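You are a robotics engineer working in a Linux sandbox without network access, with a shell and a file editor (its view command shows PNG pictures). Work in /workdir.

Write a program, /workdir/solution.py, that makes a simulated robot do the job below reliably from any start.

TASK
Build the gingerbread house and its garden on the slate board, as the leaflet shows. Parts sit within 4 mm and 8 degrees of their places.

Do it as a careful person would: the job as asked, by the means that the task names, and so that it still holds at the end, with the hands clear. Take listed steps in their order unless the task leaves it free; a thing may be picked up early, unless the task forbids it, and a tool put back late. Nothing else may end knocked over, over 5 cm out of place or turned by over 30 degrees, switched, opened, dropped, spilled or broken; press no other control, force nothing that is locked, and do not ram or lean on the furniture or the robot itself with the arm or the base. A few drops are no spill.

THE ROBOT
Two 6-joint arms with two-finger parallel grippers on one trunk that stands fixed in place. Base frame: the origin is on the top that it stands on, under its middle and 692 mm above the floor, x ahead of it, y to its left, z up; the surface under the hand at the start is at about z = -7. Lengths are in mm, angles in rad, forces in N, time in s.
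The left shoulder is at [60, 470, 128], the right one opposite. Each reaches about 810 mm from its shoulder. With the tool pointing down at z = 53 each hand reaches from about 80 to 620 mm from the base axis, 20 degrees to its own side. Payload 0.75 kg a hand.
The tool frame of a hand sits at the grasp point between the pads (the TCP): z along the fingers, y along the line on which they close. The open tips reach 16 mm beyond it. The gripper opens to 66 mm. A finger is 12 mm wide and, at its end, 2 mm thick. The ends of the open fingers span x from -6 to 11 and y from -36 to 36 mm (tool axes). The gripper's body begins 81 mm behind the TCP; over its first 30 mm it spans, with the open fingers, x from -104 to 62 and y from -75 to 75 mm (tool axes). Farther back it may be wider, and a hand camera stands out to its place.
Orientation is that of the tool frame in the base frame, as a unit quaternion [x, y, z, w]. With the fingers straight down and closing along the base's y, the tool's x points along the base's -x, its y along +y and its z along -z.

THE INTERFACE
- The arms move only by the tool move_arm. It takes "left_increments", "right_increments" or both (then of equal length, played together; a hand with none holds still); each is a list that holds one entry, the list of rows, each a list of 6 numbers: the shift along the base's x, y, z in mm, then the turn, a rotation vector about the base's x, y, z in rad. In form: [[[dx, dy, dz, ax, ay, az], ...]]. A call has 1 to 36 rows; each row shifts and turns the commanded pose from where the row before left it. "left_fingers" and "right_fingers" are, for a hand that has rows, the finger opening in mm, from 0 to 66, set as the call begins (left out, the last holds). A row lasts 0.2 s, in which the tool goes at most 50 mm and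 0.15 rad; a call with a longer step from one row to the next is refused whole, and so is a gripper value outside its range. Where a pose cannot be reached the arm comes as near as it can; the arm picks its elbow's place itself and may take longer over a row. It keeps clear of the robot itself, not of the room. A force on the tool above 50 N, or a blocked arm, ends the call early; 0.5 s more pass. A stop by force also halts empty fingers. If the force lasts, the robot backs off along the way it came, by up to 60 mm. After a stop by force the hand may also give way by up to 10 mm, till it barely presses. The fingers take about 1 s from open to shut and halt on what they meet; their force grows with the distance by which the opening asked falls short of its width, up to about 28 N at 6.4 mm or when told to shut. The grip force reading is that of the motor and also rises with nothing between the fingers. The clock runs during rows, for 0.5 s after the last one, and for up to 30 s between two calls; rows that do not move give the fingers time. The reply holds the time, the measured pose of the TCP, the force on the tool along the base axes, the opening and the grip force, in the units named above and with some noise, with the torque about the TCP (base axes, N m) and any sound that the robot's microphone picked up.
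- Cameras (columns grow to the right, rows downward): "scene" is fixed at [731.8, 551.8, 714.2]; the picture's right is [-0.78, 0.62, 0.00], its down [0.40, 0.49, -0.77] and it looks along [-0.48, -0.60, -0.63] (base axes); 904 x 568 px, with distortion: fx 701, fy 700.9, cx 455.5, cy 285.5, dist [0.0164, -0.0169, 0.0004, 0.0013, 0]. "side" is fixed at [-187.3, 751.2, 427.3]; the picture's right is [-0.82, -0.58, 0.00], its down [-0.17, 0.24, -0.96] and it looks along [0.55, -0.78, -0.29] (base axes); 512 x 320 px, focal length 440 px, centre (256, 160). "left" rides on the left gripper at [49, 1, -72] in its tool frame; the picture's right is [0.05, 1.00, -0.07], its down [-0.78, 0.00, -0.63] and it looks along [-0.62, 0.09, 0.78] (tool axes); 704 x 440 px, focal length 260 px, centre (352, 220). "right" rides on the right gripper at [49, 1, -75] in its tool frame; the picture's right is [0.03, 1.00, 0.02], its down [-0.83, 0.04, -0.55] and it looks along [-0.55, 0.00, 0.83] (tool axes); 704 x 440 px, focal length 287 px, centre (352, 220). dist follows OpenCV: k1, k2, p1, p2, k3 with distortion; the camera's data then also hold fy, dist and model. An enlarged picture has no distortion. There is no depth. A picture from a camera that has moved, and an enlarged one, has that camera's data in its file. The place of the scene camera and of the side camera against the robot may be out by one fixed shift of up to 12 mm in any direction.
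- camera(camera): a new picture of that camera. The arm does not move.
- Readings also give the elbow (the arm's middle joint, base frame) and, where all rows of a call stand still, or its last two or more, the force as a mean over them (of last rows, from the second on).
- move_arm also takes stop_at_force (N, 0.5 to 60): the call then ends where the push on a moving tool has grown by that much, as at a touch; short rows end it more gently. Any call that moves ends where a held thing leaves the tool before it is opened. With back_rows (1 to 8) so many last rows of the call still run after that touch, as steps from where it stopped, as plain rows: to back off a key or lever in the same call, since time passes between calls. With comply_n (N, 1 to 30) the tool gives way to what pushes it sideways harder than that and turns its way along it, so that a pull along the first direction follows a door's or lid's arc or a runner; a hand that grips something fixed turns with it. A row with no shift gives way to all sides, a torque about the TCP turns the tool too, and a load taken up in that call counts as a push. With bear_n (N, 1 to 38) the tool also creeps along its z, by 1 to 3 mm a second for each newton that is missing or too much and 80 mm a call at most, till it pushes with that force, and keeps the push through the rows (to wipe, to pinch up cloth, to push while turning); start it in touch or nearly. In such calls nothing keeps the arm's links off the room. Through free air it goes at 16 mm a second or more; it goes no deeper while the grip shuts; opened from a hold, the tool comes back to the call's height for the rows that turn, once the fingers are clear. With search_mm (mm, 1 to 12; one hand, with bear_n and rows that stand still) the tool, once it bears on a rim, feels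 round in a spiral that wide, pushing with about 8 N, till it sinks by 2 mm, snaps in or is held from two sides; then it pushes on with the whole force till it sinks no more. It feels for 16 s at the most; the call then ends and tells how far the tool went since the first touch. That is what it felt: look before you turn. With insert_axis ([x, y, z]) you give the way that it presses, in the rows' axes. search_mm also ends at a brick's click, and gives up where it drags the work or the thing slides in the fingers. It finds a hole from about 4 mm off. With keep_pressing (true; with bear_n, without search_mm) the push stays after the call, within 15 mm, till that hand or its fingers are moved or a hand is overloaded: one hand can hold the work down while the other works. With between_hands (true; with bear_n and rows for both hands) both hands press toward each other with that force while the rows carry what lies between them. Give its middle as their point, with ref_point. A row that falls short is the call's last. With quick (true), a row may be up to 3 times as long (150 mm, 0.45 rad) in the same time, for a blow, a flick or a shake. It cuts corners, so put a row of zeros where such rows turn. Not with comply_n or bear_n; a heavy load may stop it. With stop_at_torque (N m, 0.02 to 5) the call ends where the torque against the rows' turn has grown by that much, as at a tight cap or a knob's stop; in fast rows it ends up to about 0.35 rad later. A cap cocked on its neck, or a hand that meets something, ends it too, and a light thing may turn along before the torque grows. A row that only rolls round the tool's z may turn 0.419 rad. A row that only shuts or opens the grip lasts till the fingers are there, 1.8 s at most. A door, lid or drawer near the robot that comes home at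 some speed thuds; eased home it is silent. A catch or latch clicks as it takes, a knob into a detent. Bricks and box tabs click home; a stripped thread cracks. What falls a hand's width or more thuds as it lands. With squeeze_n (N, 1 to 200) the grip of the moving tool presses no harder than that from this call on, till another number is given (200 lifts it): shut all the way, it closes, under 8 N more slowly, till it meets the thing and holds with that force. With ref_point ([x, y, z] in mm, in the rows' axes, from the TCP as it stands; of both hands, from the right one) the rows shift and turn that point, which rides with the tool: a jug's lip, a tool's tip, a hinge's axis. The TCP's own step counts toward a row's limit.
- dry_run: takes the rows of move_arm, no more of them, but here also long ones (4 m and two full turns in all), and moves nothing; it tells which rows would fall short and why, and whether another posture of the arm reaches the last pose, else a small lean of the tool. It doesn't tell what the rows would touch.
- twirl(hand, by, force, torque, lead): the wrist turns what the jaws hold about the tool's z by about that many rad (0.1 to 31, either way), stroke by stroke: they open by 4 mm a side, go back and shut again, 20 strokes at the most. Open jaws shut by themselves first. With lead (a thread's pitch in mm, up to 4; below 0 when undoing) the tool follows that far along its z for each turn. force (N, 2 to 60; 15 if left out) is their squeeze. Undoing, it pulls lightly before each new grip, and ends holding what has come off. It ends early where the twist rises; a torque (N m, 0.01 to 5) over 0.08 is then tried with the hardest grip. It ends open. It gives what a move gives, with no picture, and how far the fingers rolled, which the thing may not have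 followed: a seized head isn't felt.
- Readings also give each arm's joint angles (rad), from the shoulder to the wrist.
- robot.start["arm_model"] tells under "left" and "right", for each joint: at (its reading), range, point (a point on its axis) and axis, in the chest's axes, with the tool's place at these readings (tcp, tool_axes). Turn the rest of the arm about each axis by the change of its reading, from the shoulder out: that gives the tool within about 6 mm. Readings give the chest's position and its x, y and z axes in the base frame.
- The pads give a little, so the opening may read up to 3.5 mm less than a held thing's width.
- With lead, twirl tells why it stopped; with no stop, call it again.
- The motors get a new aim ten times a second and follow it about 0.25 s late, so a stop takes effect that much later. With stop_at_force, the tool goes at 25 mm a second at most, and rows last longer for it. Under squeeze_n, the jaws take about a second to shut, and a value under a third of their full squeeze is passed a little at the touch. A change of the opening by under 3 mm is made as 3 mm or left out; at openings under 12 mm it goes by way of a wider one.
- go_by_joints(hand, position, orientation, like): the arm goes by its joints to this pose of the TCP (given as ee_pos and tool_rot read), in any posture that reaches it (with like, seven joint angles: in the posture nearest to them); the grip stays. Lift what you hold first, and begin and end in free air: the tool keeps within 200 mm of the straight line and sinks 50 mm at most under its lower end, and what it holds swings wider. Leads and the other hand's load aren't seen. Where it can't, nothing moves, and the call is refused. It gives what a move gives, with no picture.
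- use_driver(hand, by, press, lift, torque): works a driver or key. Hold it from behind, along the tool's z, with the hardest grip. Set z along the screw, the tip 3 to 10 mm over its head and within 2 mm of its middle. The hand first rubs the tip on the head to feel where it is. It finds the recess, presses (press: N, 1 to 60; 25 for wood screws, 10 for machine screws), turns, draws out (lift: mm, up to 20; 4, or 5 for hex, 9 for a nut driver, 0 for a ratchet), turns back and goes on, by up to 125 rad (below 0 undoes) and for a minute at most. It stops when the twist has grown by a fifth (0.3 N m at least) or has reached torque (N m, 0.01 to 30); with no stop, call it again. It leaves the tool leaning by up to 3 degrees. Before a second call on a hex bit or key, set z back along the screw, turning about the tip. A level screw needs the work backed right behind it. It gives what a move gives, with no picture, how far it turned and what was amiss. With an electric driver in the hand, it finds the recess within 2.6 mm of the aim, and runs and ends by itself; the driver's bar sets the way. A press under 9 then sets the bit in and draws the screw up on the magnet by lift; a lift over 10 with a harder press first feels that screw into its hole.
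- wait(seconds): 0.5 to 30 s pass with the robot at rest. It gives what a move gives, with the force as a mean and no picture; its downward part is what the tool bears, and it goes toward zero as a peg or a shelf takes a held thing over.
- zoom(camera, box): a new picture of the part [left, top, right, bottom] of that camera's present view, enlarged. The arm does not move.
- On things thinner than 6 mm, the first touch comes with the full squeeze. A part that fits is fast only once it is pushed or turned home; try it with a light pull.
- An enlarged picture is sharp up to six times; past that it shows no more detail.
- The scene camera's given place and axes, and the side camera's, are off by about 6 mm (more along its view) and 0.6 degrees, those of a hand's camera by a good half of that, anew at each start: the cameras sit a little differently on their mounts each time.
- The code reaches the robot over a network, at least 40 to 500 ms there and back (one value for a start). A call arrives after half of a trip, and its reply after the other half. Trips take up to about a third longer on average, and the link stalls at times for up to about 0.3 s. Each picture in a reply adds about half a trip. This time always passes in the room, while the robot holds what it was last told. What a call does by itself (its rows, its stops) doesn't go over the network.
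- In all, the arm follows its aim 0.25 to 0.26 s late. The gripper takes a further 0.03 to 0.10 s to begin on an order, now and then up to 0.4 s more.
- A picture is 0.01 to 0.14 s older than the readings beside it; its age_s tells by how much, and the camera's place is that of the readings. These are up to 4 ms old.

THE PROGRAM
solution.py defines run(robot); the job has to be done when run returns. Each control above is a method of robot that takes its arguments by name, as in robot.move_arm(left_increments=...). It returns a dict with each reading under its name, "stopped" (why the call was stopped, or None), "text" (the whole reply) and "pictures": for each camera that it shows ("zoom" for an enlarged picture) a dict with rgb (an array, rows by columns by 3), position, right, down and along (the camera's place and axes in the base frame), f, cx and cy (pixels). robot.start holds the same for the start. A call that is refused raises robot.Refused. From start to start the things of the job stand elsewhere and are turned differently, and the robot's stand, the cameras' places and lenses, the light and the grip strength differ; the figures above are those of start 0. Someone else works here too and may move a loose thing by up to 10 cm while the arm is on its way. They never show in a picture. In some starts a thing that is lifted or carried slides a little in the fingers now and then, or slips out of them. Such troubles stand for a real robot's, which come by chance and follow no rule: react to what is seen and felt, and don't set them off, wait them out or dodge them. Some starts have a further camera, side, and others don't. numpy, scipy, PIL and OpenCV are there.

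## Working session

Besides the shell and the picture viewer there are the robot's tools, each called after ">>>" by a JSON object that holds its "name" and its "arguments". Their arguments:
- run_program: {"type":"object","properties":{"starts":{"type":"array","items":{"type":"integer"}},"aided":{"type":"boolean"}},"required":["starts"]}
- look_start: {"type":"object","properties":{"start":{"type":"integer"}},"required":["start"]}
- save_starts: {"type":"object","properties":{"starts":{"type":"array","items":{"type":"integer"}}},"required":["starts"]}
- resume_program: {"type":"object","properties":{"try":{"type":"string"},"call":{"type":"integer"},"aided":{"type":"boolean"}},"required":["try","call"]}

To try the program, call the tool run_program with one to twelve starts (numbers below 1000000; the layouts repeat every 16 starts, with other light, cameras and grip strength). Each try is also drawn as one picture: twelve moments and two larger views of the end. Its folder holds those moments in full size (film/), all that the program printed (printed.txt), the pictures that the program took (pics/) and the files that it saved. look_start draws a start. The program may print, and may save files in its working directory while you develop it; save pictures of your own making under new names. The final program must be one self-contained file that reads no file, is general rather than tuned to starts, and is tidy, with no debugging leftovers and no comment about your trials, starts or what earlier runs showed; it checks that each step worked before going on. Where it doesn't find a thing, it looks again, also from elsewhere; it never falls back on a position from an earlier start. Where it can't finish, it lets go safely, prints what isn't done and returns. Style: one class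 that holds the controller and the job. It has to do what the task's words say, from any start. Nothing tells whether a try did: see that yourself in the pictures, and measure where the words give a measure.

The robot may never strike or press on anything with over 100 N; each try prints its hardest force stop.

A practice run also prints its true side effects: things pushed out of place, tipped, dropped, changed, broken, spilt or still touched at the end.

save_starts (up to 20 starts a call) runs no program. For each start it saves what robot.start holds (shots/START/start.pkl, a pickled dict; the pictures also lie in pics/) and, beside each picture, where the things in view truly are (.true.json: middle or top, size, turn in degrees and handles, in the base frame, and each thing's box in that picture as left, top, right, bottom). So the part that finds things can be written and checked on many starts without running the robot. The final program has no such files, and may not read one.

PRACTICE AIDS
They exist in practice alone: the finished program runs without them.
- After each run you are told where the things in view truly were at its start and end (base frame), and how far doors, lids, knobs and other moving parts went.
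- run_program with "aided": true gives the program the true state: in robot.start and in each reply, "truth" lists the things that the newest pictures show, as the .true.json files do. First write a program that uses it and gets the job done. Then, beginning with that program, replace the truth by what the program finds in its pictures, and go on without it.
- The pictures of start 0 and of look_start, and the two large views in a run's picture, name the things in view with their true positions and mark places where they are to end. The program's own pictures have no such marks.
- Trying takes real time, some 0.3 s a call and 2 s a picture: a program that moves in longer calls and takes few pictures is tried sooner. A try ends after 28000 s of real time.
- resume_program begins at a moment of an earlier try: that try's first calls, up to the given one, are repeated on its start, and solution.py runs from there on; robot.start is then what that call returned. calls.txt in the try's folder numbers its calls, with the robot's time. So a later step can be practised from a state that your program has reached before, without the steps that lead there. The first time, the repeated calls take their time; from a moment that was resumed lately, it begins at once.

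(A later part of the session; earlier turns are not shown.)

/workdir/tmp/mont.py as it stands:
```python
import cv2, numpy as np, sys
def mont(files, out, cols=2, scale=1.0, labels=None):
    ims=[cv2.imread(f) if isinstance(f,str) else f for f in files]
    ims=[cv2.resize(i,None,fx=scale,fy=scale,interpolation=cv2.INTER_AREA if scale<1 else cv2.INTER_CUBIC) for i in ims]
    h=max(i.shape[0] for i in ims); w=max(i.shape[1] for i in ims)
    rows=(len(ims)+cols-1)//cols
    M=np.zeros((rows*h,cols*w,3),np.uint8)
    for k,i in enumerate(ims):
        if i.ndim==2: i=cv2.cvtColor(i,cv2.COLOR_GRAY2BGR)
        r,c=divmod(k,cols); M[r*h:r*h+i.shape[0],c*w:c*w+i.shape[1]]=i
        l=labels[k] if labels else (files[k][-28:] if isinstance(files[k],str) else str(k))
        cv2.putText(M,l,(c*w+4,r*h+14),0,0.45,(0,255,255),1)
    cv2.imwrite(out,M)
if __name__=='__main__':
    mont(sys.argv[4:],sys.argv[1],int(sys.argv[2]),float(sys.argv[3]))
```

```bash
cd /workdir && cat src/20_shapes.py; cat dev/dbg.py; cat tmp/lg.sh
```

```text
# --------------------------------------------------------------------------------------------- shapes

TABLE, GINGER, WOOD, CLIP, SLATE, SUGAR = range(6)
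THICK, SLAB, CLIP_HEIGHT, RACK_FLOOR, RACK_TOP, CANDY_RADIUS = 6.0, 10.0, 9.0, 14.0, 28.0, 6.0
FIELD_RIM, FIELD_GRAIN = 40, 2  # a prism's distance field reaches this far and has so many cells a mm


def prism(polygon, thick, stuff, frame=np.eye(4), bevel=0.4, spacing=2.0):
    """A polygon in x and z, drawn out along y. Each edge sample holds its place, its direction and the
    normals of the two faces that meet there."""
    polygon = np.array(polygon, float)
    if cv2.contourArea(polygon.astype(np.float32), True) < 0:
        polygon = polygon[::-1]
    vertices = np.insert(polygon, 1, 0, axis=1)
    sides = np.roll(vertices, -1, 0) - vertices
    normals = np.cross(Y, unit(sides))

    def shares(span):
        count = max(1, int(span / spacing))
        return (np.arange(count) + 0.5) / count

    edges = []
    for i, (vertex, side) in enumerate(zip(vertices, sides)):
        edges += [(vertex + side * share + face * thick / 2, unit(side), normals[i], face)
                  for face in (-Y, Y) for share in shares(length(side))]
        if normals[i - 1] @ unit(side) < -0.1:
            edges += [(vertex + Y * thick * (share - 0.5), Y, normals[i - 1], normals[i]) for share in shares(thick)]
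    edges = np.array(edges) @ frame[:3, :3].T
    edges[:, 0] += frame[:3, 3]
    low, high = vertices.min(0) - Y * thick / 2, vertices.max(0) + Y * thick / 2
    field = None
    if len(polygon) != 4:
        xs, zs = (np.arange(low[i] - FIELD_RIM, high[i] + FIELD_RIM, 1 / FIELD_GRAIN) for i in (0, 2))
        contour = polygon.astype(np.float32)
        field = -np.array([[cv2.pointPolygonTest(contour, (x, z), True) for z in zs] for x in xs])
    return Record(edges=edges, low=low, high=high, field=field, back=inverse(frame), stuff=stuff, bevel=bevel)


def block(middle, size, stuff, frame=np.eye(4), **finish):
    x, z = size[0] / 2, size[2] / 2
    return prism([(-x, -z), (x, -z), (x, z), (-x, z)], size[1], stuff, frame @ shift(middle), **finish)


def polygon_distance(solid, points):
    """The signed distance from a prism's polygon, for points in the prism's own frame."""
    beyond = np.maximum(solid.low - points, points - solid.high)[..., ::2]
    if solid.field is None:
        return length(np.maximum(beyond, 0)) + np.minimum(beyond.max(-1), 0)
    cells = np.rint((points - solid.low + FIELD_RIM)[..., ::2] * FIELD_GRAIN).astype(int)
    cells = np.clip(cells, 0, np.array(solid.field.shape) - 1)
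    mapped = solid.field[cells[..., 0], cells[..., 1]]
    return np.sign(mapped) * np.hypot(mapped, length(np.maximum(beyond - FIELD_RIM, 0)))


def shape_distance(shape, points, reach=FIELD_RIM):
    """The signed distance of points from a shape; beyond the reach, that from its box."""
    out = length(np.maximum(np.maximum(shape.low - points, points - shape.high), 0))
    near = out < reach
    if near.any():
        points, best = points[near], np.inf
        for solid in shape.bulk:
            local = carry(solid.back, points)
            flat, across = polygon_distance(solid, local), np.abs(local[:, 1]) - solid.high[1]
            outside = np.hypot(np.maximum(flat, 0), np.maximum(across, 0))
            best = np.minimum(best, outside + np.minimum(np.maximum(flat, across), 0))
        out[near] = best
    return out


def box_span(low, high, start, rays):
    """Which rays meet a box, and at what multiples of themselves they enter and leave it."""
    rays = rays.T + 1e-12
    a, b = (low - start)[:, None] / rays, (high - start)[:, None] / rays
    enter, leave = np.minimum(a, b).max(0), np.maximum(a, b).min(0)
    met = np.flatnonzero((enter < leave) & (leave > 0))
    return met, enter[met], leave[met]


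def shape_hits(shape, start, rays):
    """At what multiple of itself each ray first meets a shape, and the stuff that it meets."""
    first, stuff = np.full(len(rays), np.inf), np.full(len(rays), TABLE)
    near = box_span(shape.low, shape.high, start, rays)[0]
    for solid in shape.solids if len(near) else ():
        origin, local = carry(solid.back, start), rays[near] @ solid.back[:3, :3].T
        met, enter, leave = box_span(solid.low, solid.high, origin, local)
        if len(met) and solid.field is not None:
            at = enter[:, None] + (leave - enter)[:, None] * np.linspace(0, 1, 16)
            inside = polygon_distance(solid, origin + at[..., None] * local[met, None]) < 0
            enter = np.where(inside, at, np.inf).min(1)
        closer = enter < first[near[met]]
        first[near[met][closer]], stuff[near[met][closer]] = enter[closer], solid.stuff
    return first, stuff


def make_shape(solids, bulk=None, **more):
    """A rigid set of prisms; bulk is a coarser set that is used for clearances."""
    counts = [len(solid.edges) for solid in solids]
    box = np.concatenate([carry(inverse(solid.back), corners(solid.low, solid.high)) for solid in solids])
    return Record(solids=solids, bulk=bulk or solids, low=box.min(0), high=box.max(0),
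                  middle=(box.min(0) + box.max(0)) / 2, edges=np.concatenate([solid.edges for solid in solids]),
                  stuff=np.repeat([solid.stuff for solid in solids], counts),
                  bevel=np.repeat([solid.bevel for solid in solids], counts), **more)


def rim_balls(polygon, radius, spacing):
    """Balls (x, y, z, radius) along a polygon in x and z."""
    points = np.concatenate([np.linspace(a, b, int(length(b - a) / spacing) + 1, endpoint=False)
                             for a, b in zip(polygon, np.roll(polygon, -1, 0))])
    return np.insert(points, (1, 2), (0, radius), axis=1)


def biscuit(half, holds, pinches=()):
    """A biscuit from the right half of its outline. Holds are the spots (x, z) fit for the pads on its faces;
    pinches are the lines (x, z, slant in degrees, length) across which it can be taken by its edges."""
    polygon = np.array(half + [(-x, z) for x, z in half[::-1] if x > 0], float)
    hull = polygon[ConvexHull(polygon).vertices]
    return make_shape([prism(polygon, THICK, GINGER)], holds=holds + [(-x, z) for x, z in holds if x > 0],
                      pinches=[*pinches] + [(-x, z, -slant, width) for x, z, slant, width in pinches if x > 0],
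                      rim=rim_balls(hull - THICK / 2 * unit(hull - hull.mean(0)), THICK / 2, 13))


def slot(x, mouth, end):
    """The outline of a chamfered slot, from its left lip to its right one."""
    lip = mouth + 2.2 * np.sign(end - mouth)
    return [(x - 5.5, mouth), (x - 3.9, lip), (x - 3.9, end), (x + 3.9, end), (x + 3.9, lip), (x + 5.5, mouth)]


def rack_shape(width, pitch, contents, gap=7.6):
    slots = (np.arange(len(contents)) - (len(contents) - 1) / 2) * pitch
    end = slots[-1] + 14
    solids = [block((0, 0, RACK_FLOOR / 2), (width, 2 * end, RACK_FLOOR), WOOD, spacing=5, bevel=1.0)]
    for y0, y1 in zip(np.r_[-end, slots + gap / 2], np.r_[slots - gap / 2, end]):
        solids.append(block((0, (y0 + y1) / 2, (RACK_FLOOR + RACK_TOP) / 2), (width, y1 - y0, RACK_TOP - RACK_FLOOR),
                            WOOD, spacing=5, bevel=1.0))
    return make_shape(solids, [block((0, 0, RACK_TOP / 2), (width, 2 * end, RACK_TOP), WOOD, spacing=50)],
                      slots=slots, contents=contents)


def standing(x, y, quarter=0):
    return shift((x, y, SLAB)) @ turn(2, quarter * np.pi / 2)


def sloping(side):
    return standing(0, 40, side) @ shift(135 * Z) @ turn(0, -np.pi / 4) @ shift((0, -3.8, -88.6))


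# The leaflet's steps: each part's kind, its place on the board, and how high above that place its foot
# meets a clip or a slot on the way down.
LEAFLET = [
    [("toadstool", standing(-42, -62), (9,))] + [("fence", standing(x, -108), (9,)) for x in (-68, 68)],
    [("lower tree half", standing(x, -52), (9,)) for x in (-110, 110)],
    [("upper tree half", standing(x, -52, 1), (84, 42)) for x in (-110, 110)],
    [("side wall", standing(x, 40, 1), (9,)) for x in (-48, 48)],
    [("gable", standing(0, y), (80, 40)) for y in (-12, 92)],
    [("roof panel", sloping(side), ()) for side in (-1, 1)],
    [("candy stick", standing(0, 40, 1) @ shift(136.2 * Z), ())],
]
# Poses against their places at which parts may be let go where the fingers have no room to follow them home.
RELEASES = {"upper tree half": shift(np.outer((0, 9, 15, 18), Z)),
            "roof panel": shift(Z) @ turn(0, np.radians([1, 5, 8, 11, 14])),
            "candy stick": shift(np.outer((1, 2.5, 4, 5.5), Z))}
# The middles of the leaflet's prints, on its card.
PRINTS = [(x, 0, z) for x in (-153, -51, 51, 153) for z in (122, 214)] + [(-102, 0, 45), (102, 0, 45)]
CLIPPED = {"toadstool": 14.4, "fence": 40.4, "lower tree half": 28.4, "side wall": 70.4}  # middle to clip's end


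def board_shape():
    slab = block((0, 0, SLAB / 2), (300, 250, SLAB), SLATE, spacing=6, bevel=1.5)
    solids, bulk, clips = [slab], [slab], []
    for (kind, place, _), half_turn in itertools.product(itertools.chain(*LEAFLET), (0, np.pi)):
        if kind in CLIPPED:
            frame = place @ turn(2, half_turn) @ shift((CLIPPED[kind], 0, CLIP_HEIGHT / 2))
            bars = [((2.9, 0, 0), (5.8, 19.9))] + [((-2.75, y, 0), (16.9, 6.6)) for y in (-6.75, 6.75)]
            solids += [block(at, size + (CLIP_HEIGHT,), CLIP, frame, spacing=4, bevel=2.5) for at, size in bars]
            bulk.append(block((-2.75, 0, 0), (16.9, 20, CLIP_HEIGHT), CLIP, frame, spacing=50))
            clips.append(carry(frame, (-2, 0, 1.5)))
    return make_shape(solids, bulk, clips=np.array(clips))


def leaflet_shape(lean, size):
    depth, height = 300 * size * np.sin(lean), 300 * size * np.cos(lean)
    profile = [(-4, 0), (150 * size, 0), (depth - 4, height)]
    return make_shape([prism(profile, 424 * size, TABLE, turn(2, np.pi / 2), spacing=12)])


def kit_shapes():
    tree = [(28, 0), (28, 11), (15, 35), (23, 35), (11, 60), (18, 60), (9, 84)]
    cap = [(21 * np.cos(a), 26 + 21 * np.sin(a)) for a in np.arange(4) * np.pi / 8] + [(0, 47)]
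    ring = [(CANDY_RADIUS * np.cos(a), CANDY_RADIUS * (1 + np.sin(a))) for a in np.arange(16) * np.pi / 8]
    candy = prism(ring, 130, SUGAR, turn(2, np.pi / 2), bevel=0)
    tiers = [(0, 5.5, 90, 56), (0, 35, 90, 46), (0, 60, 90, 36)]
    return {
        "fence": biscuit([(40, 0), (40, 32), (33, 40), (26, 32), (26, 26), (18, 26), (18, 32), (11, 40), (4, 32),
                          (4, 26)], [(11, 26.5), (32, 26.5)], [(11, 20, 0, 40), (33, 20, 0, 40), (33, 32.5, 90, 14)]),
        "toadstool": biscuit([(14, 0), (14, 11), (10, 11), (7, 26)] + cap, [(0, 35), (11, 35)],
                             [(0, 26.5, 90, 42), (0, 5.5, 90, 28), (0, 23.5, 0, 47)]),
        "lower tree half": biscuit(tree + slot(0, 84, 42)[:2:-1], [(9.5, 66), (11, 43), (16, 12), (23, 5)],
                                   tiers + [(11, 60, 90, 14)]),
        "upper tree half": biscuit(slot(0, 0, 42)[3:] + tree, [(0, 79), (12, 67), (14, 43), (16, 12), (23, 5)],
                                   tiers + [(16, 6.5, 90, 24)]),
        "side wall": biscuit([(70, 0), (70, 80)] + slot(52, 80, 40)[::-1],
                             [(0, 59), (0, 64), (34, 62), (63, 66), (58, 30)], [(63, 47, 90, 14), (63, 70, 90, 14)]),
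        "gable": biscuit(slot(48, 0, 40) + [(65, 0), (65, 60), (77.8, 72.8), (70.7, 79.9), (62.9, 72.1), (0, 135)],
                         [(0, 112), (20, 94), (44, 70), (53, 52)],
                         [(58.5, 12, 90, 13), (58.5, 32, 90, 13), (72.5, 74.6, -45, 10)]),
        "roof panel": biscuit([(70, 0), (70, 88)], [(0, 71), (0, 80), (30, 80), (58, 77), (64.5, 62)]),
        "candy stick": make_shape([candy], holds=[(x, 9.5) for x in (0, 15, 30)], pinches=[],
                                  rim=np.array([(x, 0, CANDY_RADIUS, CANDY_RADIUS) for x in range(-60, 61, 10)])),
        "board": board_shape(),
        "leaflet": leaflet_shape(0.4, 1),
        "stick rest": make_shape([block((0, 0, 11), (90, 28, 22), TABLE, spacing=5)]),
        "wide rack": rack_shape(150, 43, 2 * ["side wall", "roof panel", "gable"]),
        "narrow rack": rack_shape(100, 40, ["toadstool"] + 2 * ["fence", "lower tree half", "upper tree half"]),
    }


"""logging wrapper for practice runs"""
import os,sys,time,pickle,traceback,copy,gzip; sys.path[:0]=['/workdir/dev','/workdir/tmp']
from off import *
def gs(b,g):
    p=carry(g,PAD)/b.scale; return '%d,%d/%d%s'%(round(p[0]),round(p[2]),round(np.degrees(np.arctan2(-g[0,2],-g[2,2]))),'' if g[1,1]>0 else 'f')
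def sd(v): return np.r_[v[:3],np.degrees(v[3:])]
def ix(x,xs): return next((i for i,y in enumerate(xs) if y is x),None)
def allthings(b): return b.parts+b.racks+[b.board,b.leaflet,b.rest,b.trial]
def enc(b,x):
    if isinstance(x,Record):
        for tag,xs in (('arm',b.arms),('thing',allthings(b)),('place',b.places)):
            if ix(x,xs) is not None: return ('@',tag,ix(x,xs))
        return ('@','rec',{k:enc(b,v) for k,v in vars(x).items()})
    return list(x) if isinstance(x,dict) else x
def dec(b,x):
    if isinstance(x,tuple) and len(x)==3 and isinstance(x[0],str) and x[0]=='@':
        return Record(**{k:dec(b,v) for k,v in x[2].items()}) if x[1]=='rec' else dict(arm=b.arms,thing=allthings(b),place=b.places)[x[1]][x[2]]
    return x
class Spy:
    def __init__(s,r): s.r=r; s.start=r.start; s.Refused=r.Refused; s.n=0; s.last=r.start; s.truth=[]
    def __getattr__(s,k):
        def f(**a):
            s.n+=1; out=getattr(s.r,k)(**a)
            if 't' in out: s.last=out
            if k=='zoom': s.truth+=[t for t in out.get('truth',[]) if t not in s.truth]
            return out
        return f
def event(name):
    def f(s,*a,**k):
        top=s.depth==0; s.depth+=1
        if top: e=dict(n=s.robot.n,name=name,args=[enc(s,x) for x in a if not isinstance(x,list) or name=='look'],kw={j:enc(s,x) for j,x in k.items()},arms=[(m.q,m.gap) for m in s.arms]); s.shots={}; s.robot.truth=[]
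        try: return getattr(Builder,name)(s,*a,**k)
        finally:
            s.depth-=1
            if top:
                if name=='look': e.update(shots=s.shots,truth=s.robot.truth,poses={ix(t,allthings(s)):s.model(t) for t in s.things})
                pickle.dump(e,s.ev); s.ev.flush()
    return f
class Logged(Builder):
    depth=1; shots={}
    for k in('look','note_held','note_placed','loosen','forget','remove','put','find_board','find_rack','find_again','read_rack','find_candy','find_leaflet','find_camera','fuse_each'): vars()[k]=event(k)
class Dev(Logged):
    def __init__(s,robot):
        s.f=open('log.txt','w'); s.ev=open('events.pkl','wb'); s.moves=[]; s.t0=time.time(); super().__init__(Spy(robot)); s.depth=0
    def say(s,*a): print('%4d %5.0f %4.0f'%(s.robot.n,s.robot.last['t'],time.process_time()),*a,file=s.f,flush=True)
    def __getstate__(s):
        d={k:v for k,v in s.__dict__.items() if k not in('f','ev','robot','moves','quiet')}
        if s.rooms:
            if getattr(s,'saved',None) is not s.rooms: s.saved=s.rooms; s.roomfile=os.path.abspath('rooms%d.npy'%s.robot.n); np.save(s.roomfile,s.rooms)
            d.update(saved=None,rooms=s.roomfile,room=ix(s.room,s.rooms))
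        return d
    def dump(s,tag,extra=None): pickle.dump((s,extra),gzip.open('st_%04d_%s.gz'%(s.robot.n,tag),'wb',1))
    def rows_for(s,arm,way):
        arm.dbg=dict(q0=arm.q,goal=way[-1],effort0=arm.effort,lead=arm.lead.copy()); return super().rows_for(arm,way)
    def play(s,moves,*t,**o):
        try: super().play(moves,*t,**o)
        except RuntimeError: s.say('HALT',s.robot.last['text'][:300].split('\nt:')[0]); raise
        finally:
            who=sys._getframe(1).f_code.co_name
            if s.robot.last.get('sound'): s.say('SOUND',s.robot.last['sound'])
            for a in s.arms:
                now=(a.held,a.gap,s.robot.last.get(a.name+'_grip_force',0)); was=getattr(a,'was',now); a.was=now
                if a.held and was[0] is a.held and (abs(was[1]-now[1])>.35 or abs(was[2]-now[2])>2.5): s.say('GRIP',a.held.kind,who,was[1:],now[1:],'z %.0f'%(s.pose(a.held)[2,3]-s.table))
            for a,rows in moves:
                s.moves.append(dict(getattr(a,'dbg',{}),n=s.robot.n,who=who,arm=a.name,q=a.q,cmd=solve_joints(inverse(a.shoulder)@a.command),effort=a.effort,touch=t,rows=len(rows),F=s.robot.last[a.name+'_ft_force'],held=a.held and a.held.kind,opts=o))
                if who!='steer': s.say(' ',who,a.name,len(rows),'gap',a.gap,*(['q',np.array2string(a.q,precision=2)] if len(rows)>1 else []))
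    def steer(s,arm,tool,*a,**k):
        d=step_between(s.tool(arm),tool); r=super().steer(arm,tool,*a,**k)
        s.say('   ',sys._getframe(1).f_code.co_name,arm.name[0],d[:3],'left',sd(r),'P %.1f'%s.pressure(arm)); return r
    def snap(s,*a,**k):
        p=super().snap(*a,**k)
        if p: p.n=s.shots[a[0]]=s.robot.n
        return p
    def fuse(s,pics,things):
        before={id(t):s.middle(t) for t in things}; tr=super().fuse(pics,things)
        if s.quiet is not None: s.quiet.append((pics,things))
        elif sys._getframe(1).f_code.co_name!='fuse_each': s.report(pics,things,before)
        return tr
    def report(s,pics,things,before):
        s.say('    fuse',' '.join(p.camera.name[:2]+'%d'%(100*getattr(p,'matched',0)) for p in pics),'|',' '.join('%s%s:%d/%.2f/%.1f'%(t.kind[:2],'*' if t.arm else '',t.shown,t.matched,length(s.middle(t)-before[id(t)])) for t in sorted(things,key=lambda t:not t.arm) if t.shown))
        for p in pics: cv2.imwrite('v%04d%s.jpg'%(p.n,p.camera.name[0]),draw(s,p,things,k=1056/p.size[0]),[1,80])
    def read_rack(s,rack,parts,pics):
        r=super().read_rack(rack,parts,pics); s.say('read_rack',rack.kind,int(r),[p.kind[:2] for p in sorted(parts,key=lambda p:p.seat[1,3])]); return r
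    def carry_out(s,p):
        G=s.grips(p.part.shape).poses
        if os.path.exists('/workdir/dev/SMOKE') and len(s.open_places())<14: raise KeyError('smoke ok')
        s.say('PLAN',p.part.kind,'->',p.place.kind[:5],'%.1f'%p.cost,'room',ix(s.room,s.rooms),*[a.name[0]+gs(s,G[g])+'E%.0f'%np.degrees(np.arccos(abs(G[g][1,2])))*int(abs(G[g][1,1])<.5) for a,g in p.chain],'end %.0f %.0f'%(p.end[2,3],np.degrees(np.arccos(p.end[2,2])))); s.dump('plan')
        super().carry_out(p)
        s.say('DONE',p.part.kind,sd(step_between(np.eye(4),inverse(s.site(p.place))@s.pose(p.part))),'misfit %.2f'%s.misfit(p.part,s.site(p.place)))
    def overview(s):
        P=super().overview(); s.dump('overview',[(p.camera.name,p.n,[(q,g) for _,q,g in p.stands]) for p in P]); return P
    def inspect(s,p,pl):
        s.say('INSPECT',p.kind,pl.kind,s.knows(p) and '%.2f'%s.misfit(p,s.site(pl))); r=super().inspect(p,pl); s.say('INSPECTED',r,p.place and sd(step_between(np.eye(4),inverse(s.site(p.place))@s.pose(p))),p.astray); return r
    def find_fallen(s,p,P,*xy):
        p.spot=xy
        s.dump('fallen',(ix(p,s.parts),[(x.camera.name,x.n,[(q,g) for _,q,g in x.stands]) for x in P])); r=super().find_fallen(p,P,*xy); s.say('FALLEN',p.kind,r,s.middle(p)-s.table*Z,'tilt %.0f'%np.degrees(np.arccos(s.pose(p)[2,2]))); return r
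    def find_leaflet(s,P):
        import sol
        f=sol.leaflet_shape
        def g(lean,size): s.leaflet.fit=np.array([0,0,0,0,lean,size*s.scale]); return f(lean,size)
        sol.leaflet_shape=g
        try: super().find_leaflet(P)
        finally: sol.leaflet_shape=f
    def survey(s):
        super().survey(); s.say('SURVEY leaflet',s.knows(s.leaflet) and s.leaflet.fit[4:]*(57.3,100),'rest',s.knows(s.rest),'candy',s.knows(s.candy) and s.middle(s.candy),{k:c.sound for k,c in s.cameras.items() if not c.arm})
    def look(s,*a):
        seats=[(t,t.seat,s.pose(t)) for t in s.things]; s.quiet=[]; P=super().look(*a); pics,things=s.quiet[-1]; s.quiet=None
        for t,seat,pose in seats:
            if t.seat is not seat: s.say('JUMP',t.kind,'*'*bool(t.arm),sd(step_between(np.eye(4),inverse(pose@shift(t.pivot))@s.pose(t)@shift(t.pivot))))
        for p in pics: p.pose=s.lens_pose(p.camera,p.q)
        s.report(pics,things,{id(t):carry(pose,t.shape.middle*s.scale) for t,_,pose in seats}); return P
    quiet=None
def run(robot,cls=Dev,most=7):
    import sol
    b=cls(robot); count=[0]
    def told(text):
        b.say('TOLD',text); print(b.robot.n,text.replace('Trouble: ','')[:60])
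        if text.startswith('Trouble'):
            b.dump('trouble'); count[0]+=1
            if count[0]>=most: raise KeyError('too many troubles')
    sol.print=told
    try: b.build(); b.finish()
    except Exception as e: b.say(traceback.format_exc()); print(repr(e)[:100])
    finally:
        pickle.dump(b.moves,open('moves.pkl','wb')); b.dump('end'); print('real %.0f cpu %.0f open %d'%(time.time()-b.t0,time.process_time(),len(b.open_places())))
def load(f):
    b,x=pickle.load(gzip.open(f)); b.__class__=Builder; b.extra=x
    if isinstance(b.rooms,str): b.rooms=list(np.load(b.rooms)); b.room=b.rooms[b.room]
    return b
def state(run,n):
    return load([x for x in sorted(glob.glob(f'/workdir/runs/{run}/st_*.gz')) if int(x.split('st_')[-1][:4])<=n][-1])
def moves(run): return pickle.load(open(f'/workdir/runs/{run}/moves.pkl','rb'))
def events(run):
    f=open(f'/workdir/runs/{run}/events.pkl','rb')
    try:
        while 1: yield pickle.load(f)
    except EOFError: pass
def zoomfiles(run):
    z=[int(l.split()[0]) for l in open(f'/workdir/runs/{run}/calls.txt') if l.split()[-1]=='zoom']
    return dict(zip(z,sorted(glob.glob(f'/workdir/runs/{run}/pics/*zoom.png'),key=lambda f:int(os.path.basename(f).split('_')[0]))))
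def resurvey(run,n=0):
    """state right after an overview (the first at or after call n), ready for b.survey()"""
    f=[x for x in sorted(glob.glob(f'/workdir/runs/{run}/st_*overview.gz')) if int(x.split('st_')[-1][:4])>=n][0]
    b=load(f); Zf=zoomfiles(run); P=[]
    for name,k,st in b.extra:
        for a,(a.q,a.gap) in zip(b.arms,st): pass
        P.append(b.develop(b.cameras[name],u.load(Zf[k])))
    more=iter([j for j in Zf if j>k]); b.snap=lambda name,*a: b.develop(b.cameras[name],u.load(Zf[next(more)]))
    b.overview=lambda:list(P); b.study_rack=lambda r:None; return b,P
def runs(args): return [os.path.basename(r) for a in args for r in sorted(glob.glob(f'/workdir/runs/{a}*'))]
def fresh(b):
    """gives a loaded state the shapes of the present source"""
    new=kit_shapes()
    for t in allthings(b):
        if t is not b.leaflet: t.shape=new[t.kind]
        t.missed=getattr(t,"missed",False)
    b.shapes=new; b.reviewed=getattr(b,"reviewed",False); return b
def resumed(robot):
    """the state that was dumped at the call from which this run is resumed"""
    t=robot.start['t']; q=np.abs(np.delete(robot.start['left_joint angles'],2))
    for r in sorted(glob.glob('/workdir/runs/0*/log.txt'))[::-1]:
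        for n in {int(l.split()[0]) for l in open(r) if l[:4].strip().isdigit() and ('PLAN' in l or 'TOLD' in l) and abs(float(l.split()[1])-t)<15}:
            b=state(r.split('/')[-2],n)
            if np.abs(np.abs(b.arms[0].q)-q).max()<.004:
                fresh(b); b.__class__=Dev; b.robot=Spy(robot); b.f=open('log.txt','w'); b.ev=open('events.pkl','wb'); b.moves=[]; b.t0=time.time(); b.depth=0
                b.say('RESUMED',r,n); return b
#!/bin/sh
# lg.sh run from to [grep]
awk -v a=$2 -v b=$3 '$1>=a && $1<=b' /workdir/runs/$1/log.txt | grep -E "${4:-.}" | sed -E 's/^ *([0-9]+) +[0-9]+ +[0-9]+ +/\1 /; s/  +/ /g; s/\[ /[/g; s/ \]/]/g' | cut -c1-${W:-170}
```

```bash
cd /workdir && sh tmp/lg.sh 033_start173 200 222 | head -50; echo ....; sh tmp/lg.sh 033_start173 290 366 | head -130
```

```text
200 fuse sc86 ri83 le86 si95 | lo*:306/0.89/1.4 bo:221/0.94/0.0 fe:377/0.82/0.0
201 settle r [-0.4 0.1 7.7] left [1.2 -0.8 -3.9 -0.4 -0.2 0.1] P -8.1
202 settle r [1.2 -0.8 -3.9] left [-0.7 0.9 5.2 0.7 0.1 -0.] P 0.2
203 settle r [-0.7 0.9 5.2] left [-0.2 -2.4 -2.8 -0.5 -0. -0.] P -8.2
204 settle r [-0.2 -2.4 -2.8] left [-0.5 -0.8 -2.1 -0.2 0. -0.1] P -9.2
205 pressure_after r [-0.5 -0.8 -7.6] left [-0.4 0.5 0.4 0.1 0. -0.2] P -1.4
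206 pressure_after r [-0.4 0.5 -3.1] left [-0.4 0.4 3. 0.2 0. 0.1] P 1.4
207 pressure_after r [-0.4 0.4 -0.] left [-0.6 0.6 -0.5 -0.1 0. 0.2] P -8.6
211 fuse sc85 ri84 le85 si96 | lo*:303/0.89/0.4 bo:227/0.92/0.0 fe:376/0.82/0.0
212 set_fingers right 1 gap 15.3
213 withdraw r [-2.7 -0.3 7.5] left [-1.7 1. 2.2 0.3 0. 0.1] P -8.4
214 HALT t: 290.9
214 TOLD Trouble: an arm was stopped: out of reach
215 HALT t: 292.0
215 TOLD Trouble: an arm was stopped: out of reach
216 HALT t: 293.1
216 TOLD Trouble: an arm was stopped: out of reach
217 HALT t: 294.2
217 TOLD Trouble: an arm was stopped: out of reach
218 back_off r [-2. -0.2 5.6] left [0.1 -1.5 -3.6 -0.1 0.1 -0.] P 0.5
218 PLAN lower tree half -> lower 3.6 room 0 r-9,66/-20 l11,43/40 end 0 0
219 travel right 27 gap 15.3 q [1.08 0.93 1.02 -1.25 1.69 0.64]
220 set_fingers right 1 gap 66.1
221 fuse ri91 | na:101/0.84/0.3 lo:138/0.97/0.3
222 set_fingers right 1 gap 17.8
....
292 fuse sc90 ri89 le88 si86 | up*:244/0.90/1.2 bo:354/0.96/0.2 fe:335/0.87/0.2 lo:428/0.86/0.5
293 set_down r [-1.7 -2.3 -8.4] left [-0.2 -0.3 1.1 -0.2 0.3 0.] P -4.2
294 set_down r [-0.2 -0.3 -5.9] left [0.6 -0.2 2.3 -0. -0. 0.1] P -1.1
295 set_down r [0.6 -0.2 -3.7] left [0.4 -0.4 2.3 0.1 -0. 0.2] P 0.0
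299 fuse sc90 ri89 le86 si93 | up*:253/0.87/1.0 bo:355/0.99/0.1 fe:323/0.85/0.2 lo:385/0.85/0.1
300 pressure_after r [-0.6 -0.7 -4.3] left [0.5 -0. -1.1 0. 0. -0.1] P -3.3
301 pressure_after r [0.5 -0. -4.6] left [0.2 -0.2 0.2 0.1 0.1 -0.1] P -1.2
305 fuse sc89 ri88 le86 si91 | up*:238/0.88/0.8 bo:343/0.98/0.1 fe:306/0.83/0.1 lo:361/0.84/0.1
306 pressure_after r [0.7 -0.3 -6.3] left [0.3 0.6 0.9 0.3 0. -0.3] P -0.2
307 pressure_after r [0.3 0.6 -6.1] left [-0.2 0.1 0.5 0.2 0. -0.] P 0.3
308 pressure_after r [-0.2 0.1 -6.6] left [0.5 -0. 1.3 0.3 0.1 0.] P -0.5
309 pressure_after r [0.5 -0. -5.7] left [0.8 0.3 0.5 0.2 0.1 -0.1] P -0.6
310 set_down r [0.8 0.3 -3.5] left [0.7 0.1 0.2 0.2 0.1 -0.1] P 0.8
314 fuse sc87 ri94 le91 si97 | up*:187/0.93/0.8 bo:317/0.97/0.1 fe:289/0.85/0.1 lo:212/0.91/0.1
315 pressure_after r [0.1 -0.2 -6.8] left [0.2 -2. -5.4 -0.8 0.1 0.] P 3.6
316 pressure_after r [0.2 -2. -5.4] left [0.6 -2.1 -5.5 -0.8 -0.1 0.1] P 4.4
317 set_down r [0.6 -2.1 1.] left [-0.1 -0.8 -1.4 0.1 0.1 0.] P -8.2
321 fuse sc88 ri94 le94 si97 | up*:202/0.95/0.9 bo:321/0.99/0.1 fe:291/0.85/0.1 lo:256/0.93/2.2
322 settle r [-0.3 -0.9 -3.1] left [0.6 -0.7 -0.2 -0.3 0.1 0.2] P 0.1
323 pressure_after r [0.6 -0.7 -5.7] left [0.5 -1.7 -5.8 -0.6 0.1 0.3] P 3.5
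324 pressure_after r [0.5 -1.7 -5.8] left [0.5 -2.2 -6.1 -0.8 0. 0.3] P 5.6
325 set_down r [0.5 -2.2 0.4] left [0.4 -0.8 -2.6 0.1 0. -0.2] P -4.6
329 fuse sc87 ri95 le94 si96 | up*:184/0.98/1.2 bo:321/0.98/0.6 fe:287/0.86/0.7 lo:220/0.90/3.0
330 settle r [0.7 -0.7 -3.3] left [-0. -1.2 -2.3 -0.1 -0.1 0.1] P -5.6
331 settle r [-0. -1.2 -2.3] left [0.2 -0.9 -1.5 -0. 0.1 0.1] P -5.3
332 settle r [0.2 -0.9 -1.5] left [0.7 -0.8 -1. -0.1 0. -0.] P -6.5
333 pressure_after r [0.7 -0.8 -6.5] left [0.4 -2.4 -6.3 -0.7 0. 0.1] P 3.6
334 pressure_after r [0.4 -2.4 -6.3] left [0.4 -2.2 -5.8 -0.7 0.1 0.1] P 3.5
335 set_down r [0.4 -2.2 0.7] left [-0. 0.4 -2.1 -0. 0.4 -0.2] P -8.2
339 fuse sc87 ri89 le90 si94 | up*:191/0.96/1.0 bo:336/0.94/0.2 fe:293/0.86/0.1 lo:244/0.84/0.6
340 settle r [-0.1 0.1 -4.2] left [0.9 -1.5 -1.8 -0.4 -0.1 -0.1] P 2.6
341 settle r [0.9 -1.5 -1.8] left [1. 0.3 -1.8 0.1 -0.1 -0.2] P -1.8
342 settle r [1. 0.3 -1.8] left [0.5 -0.3 -1.7 -0.1 0.1 -0.1] P 1.9
343 pressure_after r [0.5 -0.3 -7.2] left [0.2 -2.4 -6.2 -0.6 0.1 0.] P 4.9
344 pressure_after r [0.2 -2.4 -6.2] left [0.1 -2.6 -6.3 -0.7 0.1 0.] P 3.1
344 TOLD Trouble: the upper tree half did not go in
345 set_fingers right 1 gap 6.3
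346 back_off r [0. 0. 6.] left [0.2 -0.4 -2.4 -0.1 -0. -0.1] P -7.5
347 back_off r [0.2 -0.4 11.6] left [1.7 -1.3 -3.5 -0.4 0. -0.5] P -8.4
348 back_off r [1.7 -1.3 21.5] left [-1.1 0.6 -2.8 0. -0. 0.] P -8.1
349 back_off r [-1.1 0.6 22.2] left [-0.1 0.6 -1.3 0.3 0.2 0.] P -7.6
349 PLAN upper tree half -> upper 2.9 room 0 r-14,43/-30 end 0 0
350 travel right 3 gap 6.1 q [1.47 0.41 1.33 0.09 0.88 -0.35]
351 travel left 3 gap 66.1 q [-0.58 0.45 1.55 -1.03 1.99 -1.53]
355 fuse sc0 ri73 le88 si91 | up*:206/0.80/0.8 bo:288/0.91/0.3 fe:210/0.69/0.4 lo:243/0.17/0.4
356 set_down r [-0.2 0.5 -6.5] left [-0.7 -0.3 1.8 0.2 -0.2 -0.] P -0.3
357 set_down r [-0.7 -0.3 -5.2] left [-0.1 0.1 0.7 0. 0.1 -0.1] P -4.6
358 set_down r [-0.1 0.1 -5.3] left [0.3 0.2 2. 0.1 -0.1 -0.] P -1.1
362 fuse sc0 ri79 le87 si92 | up*:187/0.82/0.9 bo:283/0.90/0.1 fe:193/0.77/0.1 lo:220/0.20/0.1
362 TOLD Trouble: a part that was in its place has shifted
363 set_fingers right 1 gap 6.1
364 back_off r [0. 0. 6.] left [0.2 0.5 -1.9 -0. -0.1 0.3] P -7.5
365 back_off r [0.2 0.5 12.1] left [0.8 0.7 -4.2 -0.3 -0.1 -0.1] P -8.5
365 INSPECT lower tree half lower tree half 0.17
366 travel left 13 gap 66.1 q [-0.81 -0.21 2.46 -1. 1.02 -0.01]
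```

```bash
cd /workdir && ls runs/033_start173/v031* runs/033_start173/v032*; python3 tmp/mont.py tmp/m.png 2 0.8 runs/033_start173/v031[1-4]*.jpg; sed -n 210,220p runs/033_start173/calls.txt; grep -A12 "HALT" runs/033_start173/log.txt | head -30 | cut -c1-200
```

```text
runs/033_start173/v0311s.jpg
runs/033_start173/v0312r.jpg
runs/033_start173/v0313l.jpg
runs/033_start173/v0314s.jpg
runs/033_start173/v0318s.jpg
runs/033_start173/v0319r.jpg
runs/033_start173/v0320l.jpg
runs/033_start173/v0321s.jpg
runs/033_start173/v0326s.jpg
runs/033_start173/v0327r.jpg
runs/033_start173/v0328l.jpg
runs/033_start173/v0329s.jpg
210 286.2 s zoom
211 286.5 s zoom
212 287.8 s move_arm
213 289.0 s move_arm
214 290.9 s move_arm
215 292.0 s move_arm
216 293.1 s move_arm
217 294.2 s move_arm
218 295.3 s move_arm
219 302.1 s move_arm
220 303.6 s move_arm
 214   291   46 HALT t: 290.9
left_ee_pos: [156.5, 204.8, 159.9]
left_tool_rot: [0.644, 0.723, -0.25, 0.021]
left_ft_force: [-0.6, -0.2, 0.1]
left_wrist_torque: [-0.14, -0.09, 0.09]
left_finger_gap: 66.1
left_grip_force: 0.1
left_joint angles: [0.881, -0.33, 0.0, 2.229, 0.536, 1.171, -0.768]
left_elbow: [34.1, 502.1, 43
 214   291   46 TOLD Trouble: an arm was stopped: out of reach
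 215   292   46 HALT t: 292.0
left_ee_pos: [156.5, 204.8, 159.9]
left_tool_rot: [0.644, 0.723, -0.25, 0.021]
left_ft_force: [-0.2, 1.2, -0.4]
left_wrist_torque: [-0.12, -0.08, 0.11]
left_finger_gap: 66.1
left_grip_force: 0.0
left_joint angles: [0.881, -0.33, 0.0, 2.229, 0.536, 1.171, -0.768]
left_elbow: [34.1, 502.1, 43
 215   292   46 TOLD Trouble: an arm was stopped: out of reach
 216   293   46 HALT t: 293.1
left_ee_pos: [156.5, 204.8, 159.9]
left_tool_rot: [0.644, 0.723, -0.25, 0.021]
left_ft_force: [-0.6, 0.0, -0.6]
left_wrist_torque: [-0.11, -0.08, 0.09]
left_finger_gap: 66.1
left_grip_force: 0.0
left_joint angles: [0.881, -0.33, 0.0, 2.229, 0.536, 1.171, -0.768]
left_elbow: [34.1, 502.1, 43
 216   293   46 TOLD Trouble: an arm was stopped: out of reach
```

View /workdir/tmp/m.png

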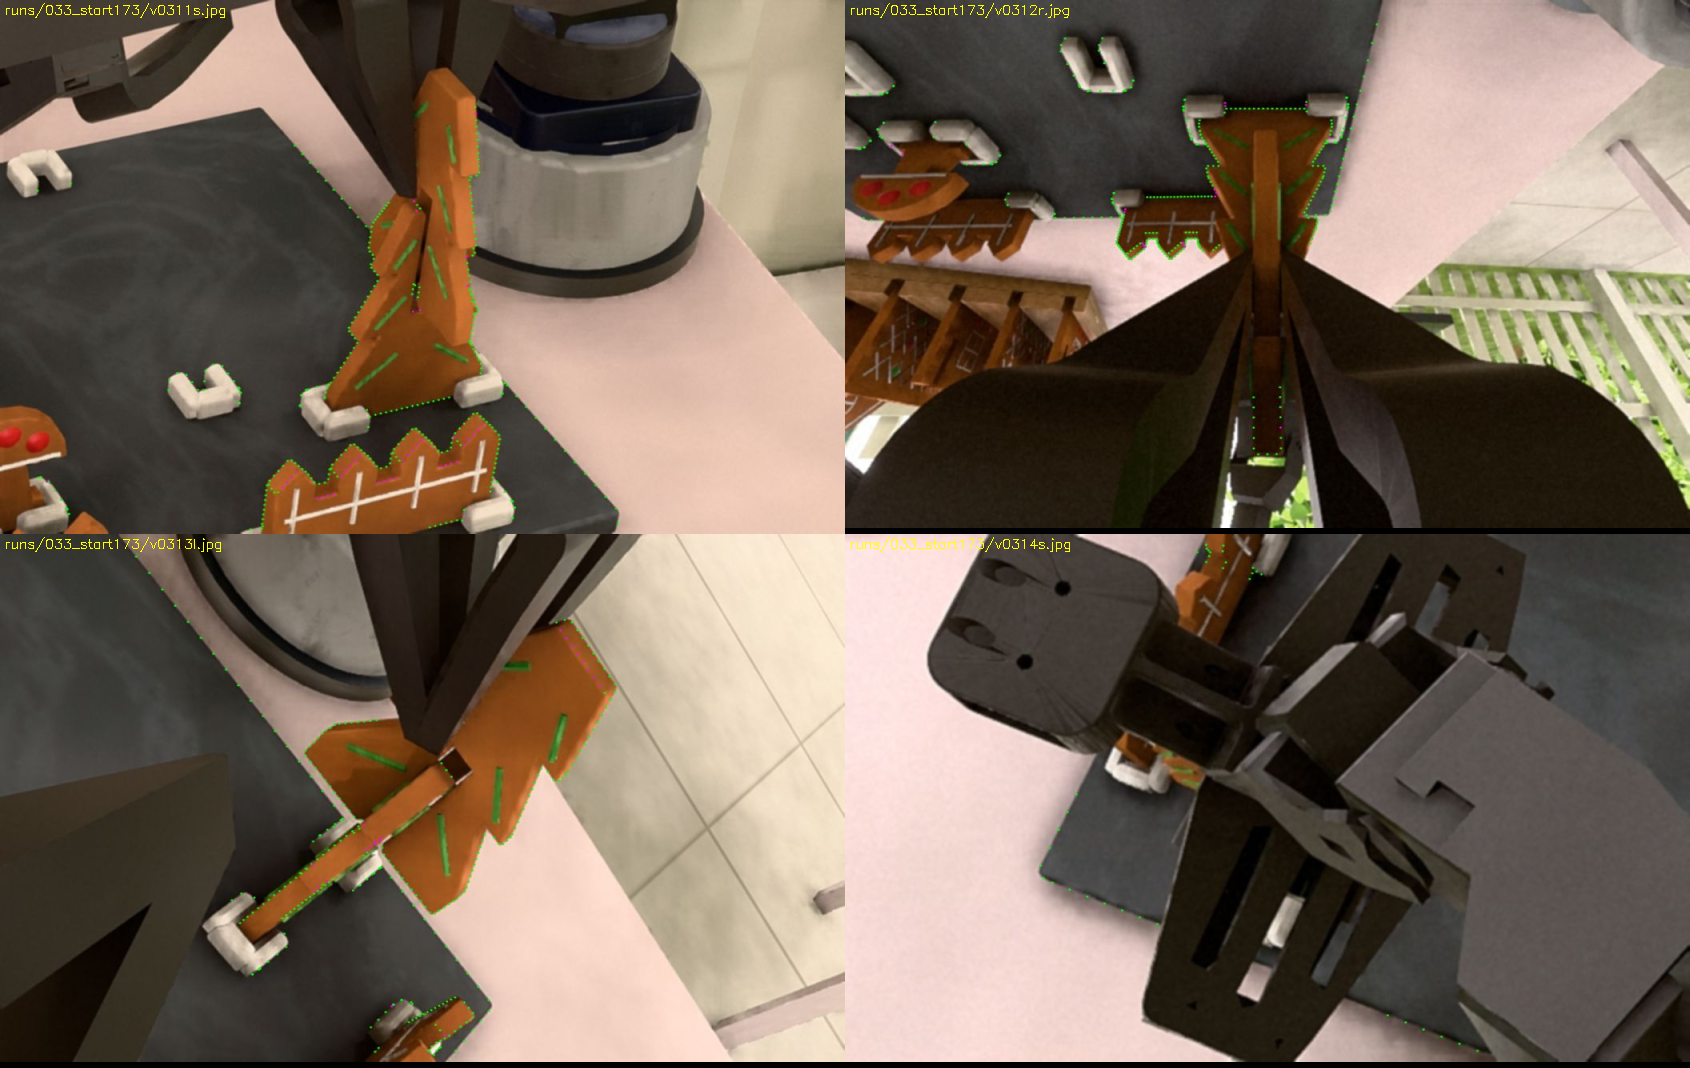

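```bash
cd /workdir && sh tmp/lg.sh 033_start173 265 292 | head -60; grep -h "PLAN upper" runs/03[03]*/log.txt runs/025*/log.txt | awk '{for(i=10;i<=NF;i++) printf "%s ", $i; print ""}' | sed -E 's/^[0-9.]+ //' | sed -E 's/f//g; s/ [rl]/ /g' | sort | uniq -c | sort -rn | head -40; grep -B1 -A26 "214   291   46 HALT" runs/033_start173/log.txt | tail -20; sed -n 1,200p src/10_math.py | grep -n "def finger_balls" -A22
```

```text
266 fuse sc83 ri92 le93 si95 | lo*:294/0.96/0.7 bo:301/0.92/0.0 to:248/0.82/0.0 fe:637/0.92/0.0
267 set_fingers left 1 gap 14.0
268 withdraw l [5.1 0.7 6.1] left [1.2 -0.5 0.4 0.2 -0.2 0.2] P -0.2
269 withdraw l [23. 2.5 26.3] left [0.6 -0.2 0.5 -0.1 -0.2 0.2] P 0.0
273 fuse sc85 ri93 le92 si95 | bo:351/0.94/0.1 to:253/0.82/0.0 fe:641/0.92/0.0 lo:431/0.95/0.7
273 DONE lower tree half [-0.1 0.1 0.7 -0. 0. 0.2] misfit 0.17
273 PLAN upper tree half -> upper 2.1 room 0 r-14,43/-30 end 0 0
274 travel right 11 gap 66.1 q [0.98 0.09 1.96 -0.78 0.98 0.98]
275 fuse ri92 | na:166/0.98/0.5 up:74/0.91/0.6 up:115/0.87/0.5
276 set_fingers right 1 gap 17.8
277 travel right 16 gap 17.8 q [0.3 0.29 1.75 0.54 1.1 -1.79]
278 fuse ri86 | na:263/0.96/0.2 up:51/0.84/0.2 up:100/0.65/0.1
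279 grasp r [0.1 4.9 -7.1] left [-0.5 -0.1 0.2 -0.3 0.2 0.] P -0.3
280 grasp r [-2.7 11.7 -20.6] left [1. -0.4 -0.1 -0.2 -0.1 0.] P 1.3
281 settle r [0.3 3.5 -7.] left [0.2 -0.4 -0.9 -0.2 0.2 -0.4] P -0.1
282 set_fingers right 1 gap 6.3
283 set_fingers right 1 gap 6.3
284 grasp r [0. 0. 6.] left [-0.8 -0.2 0.3 0.1 0.2 -0.4] P -9.3
285 grasp r [-0.8 -0.2 30.4] left [-1.4 0.2 -1.8 0.2 0.4 -0.5] P -8.8
286 travel right 14 gap 6.3 q [1.47 0.41 1.31 0.09 0.89 -0.37]
287 travel left 10 gap 14.0 q [-0.63 0.38 1.67 -1. 1.87 -1.61]
288 set_fingers left 1 gap 66.1
292 fuse sc90 ri89 le88 si86 | up*:244/0.90/1.2 bo:354/0.96/0.2 fe:335/0.87/0.2 lo:428/0.86/0.5
     16 room 0 -14,43/-20 end 0 0 
     12 room 0 14,43/20 end 0 0 
      7 room 0 14,43/30 end 0 0 
      5 room 0 -14,43/-30 end 0 0 
      4 room 0 0,79/60 end 18 0 
      4 room 0 0,79/0 end 18 0 
      3 room 0 14,43/50 end 0 0 
      3 room 0 0,79/70 end 18 0 
      2 room 0 0,79/10 end 18 0 
      1 room 0 14,43/30 -23,5/-30 end 15 0 
      1 room 0 14,43/30 -16,12/-30 end 9 0 
      1 room 0 14,43/20 -16,12/-40 end 0 0 
      1 room 0 0,79/-70 end 18 0 
      1 room 0 0,79/-30 end 18 0 
      1 room 0 0,79/-20 end 18 0 
      1 room 0 0,79/-20 14,43/40 end 0 0 
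      1 room 0 -12,67/-10 16,12/40 end 9 0 
left_joint angles: [0.881, -0.33, 0.0, 2.229, 0.536, 1.171, -0.768]
left_elbow: [34.1, 502.1, 43
 214   291   46 TOLD Trouble: an arm was stopped: out of reach
 215   292   46 HALT t: 292.0
left_ee_pos: [156.5, 204.8, 159.9]
left_tool_rot: [0.644, 0.723, -0.25, 0.021]
left_ft_force: [-0.2, 1.2, -0.4]
left_wrist_torque: [-0.12, -0.08, 0.11]
left_finger_gap: 66.1
left_grip_force: 0.0
left_joint angles: [0.881, -0.33, 0.0, 2.229, 0.536, 1.171, -0.768]
left_elbow: [34.1, 502.1, 43
 215   292   46 TOLD Trouble: an arm was stopped: out of reach
 216   293   46 HALT t: 293.1
left_ee_pos: [156.5, 204.8, 159.9]
left_tool_rot: [0.644, 0.723, -0.25, 0.021]
left_ft_force: [-0.6, 0.0, -0.6]
left_wrist_torque: [-0.11, -0.08, 0.09]
left_finger_gap: 66.1
left_grip_force: 0.0
188:def finger_balls(gap):
189-    """Balls (x, y, z, radius) that fill both fingers at this opening, in the tool frame."""
190-    balls = []
191-    for z in (15.3, 12.5, 9, 4, -2, -10, -20, -33, -47, -62):
192-        x0, x1, y0, y1 = (np.interp(-z, -FINGER[:, 0], column) for column in FINGER.T[1:])
193-        radius = (y1 - y0) / 2
194-        for x, side in itertools.product(np.linspace(x0 + 0.8 * radius, x1 - 0.8 * radius, 2 + (z > 0)), (-1, 1)):
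195-            balls.append((x, side * (gap + y0 + y1) / 2, z, radius))
196-    return np.array(balls)
197-
198-
199-LINK_SOLIDS = [(link, hull_planes(corners(low, high))) for link, low, high in LINK_BOXES]
200-FINGER_SOLIDS = [(side, planes) for side in (-1, 1) for planes in finger_solids(side)]
```

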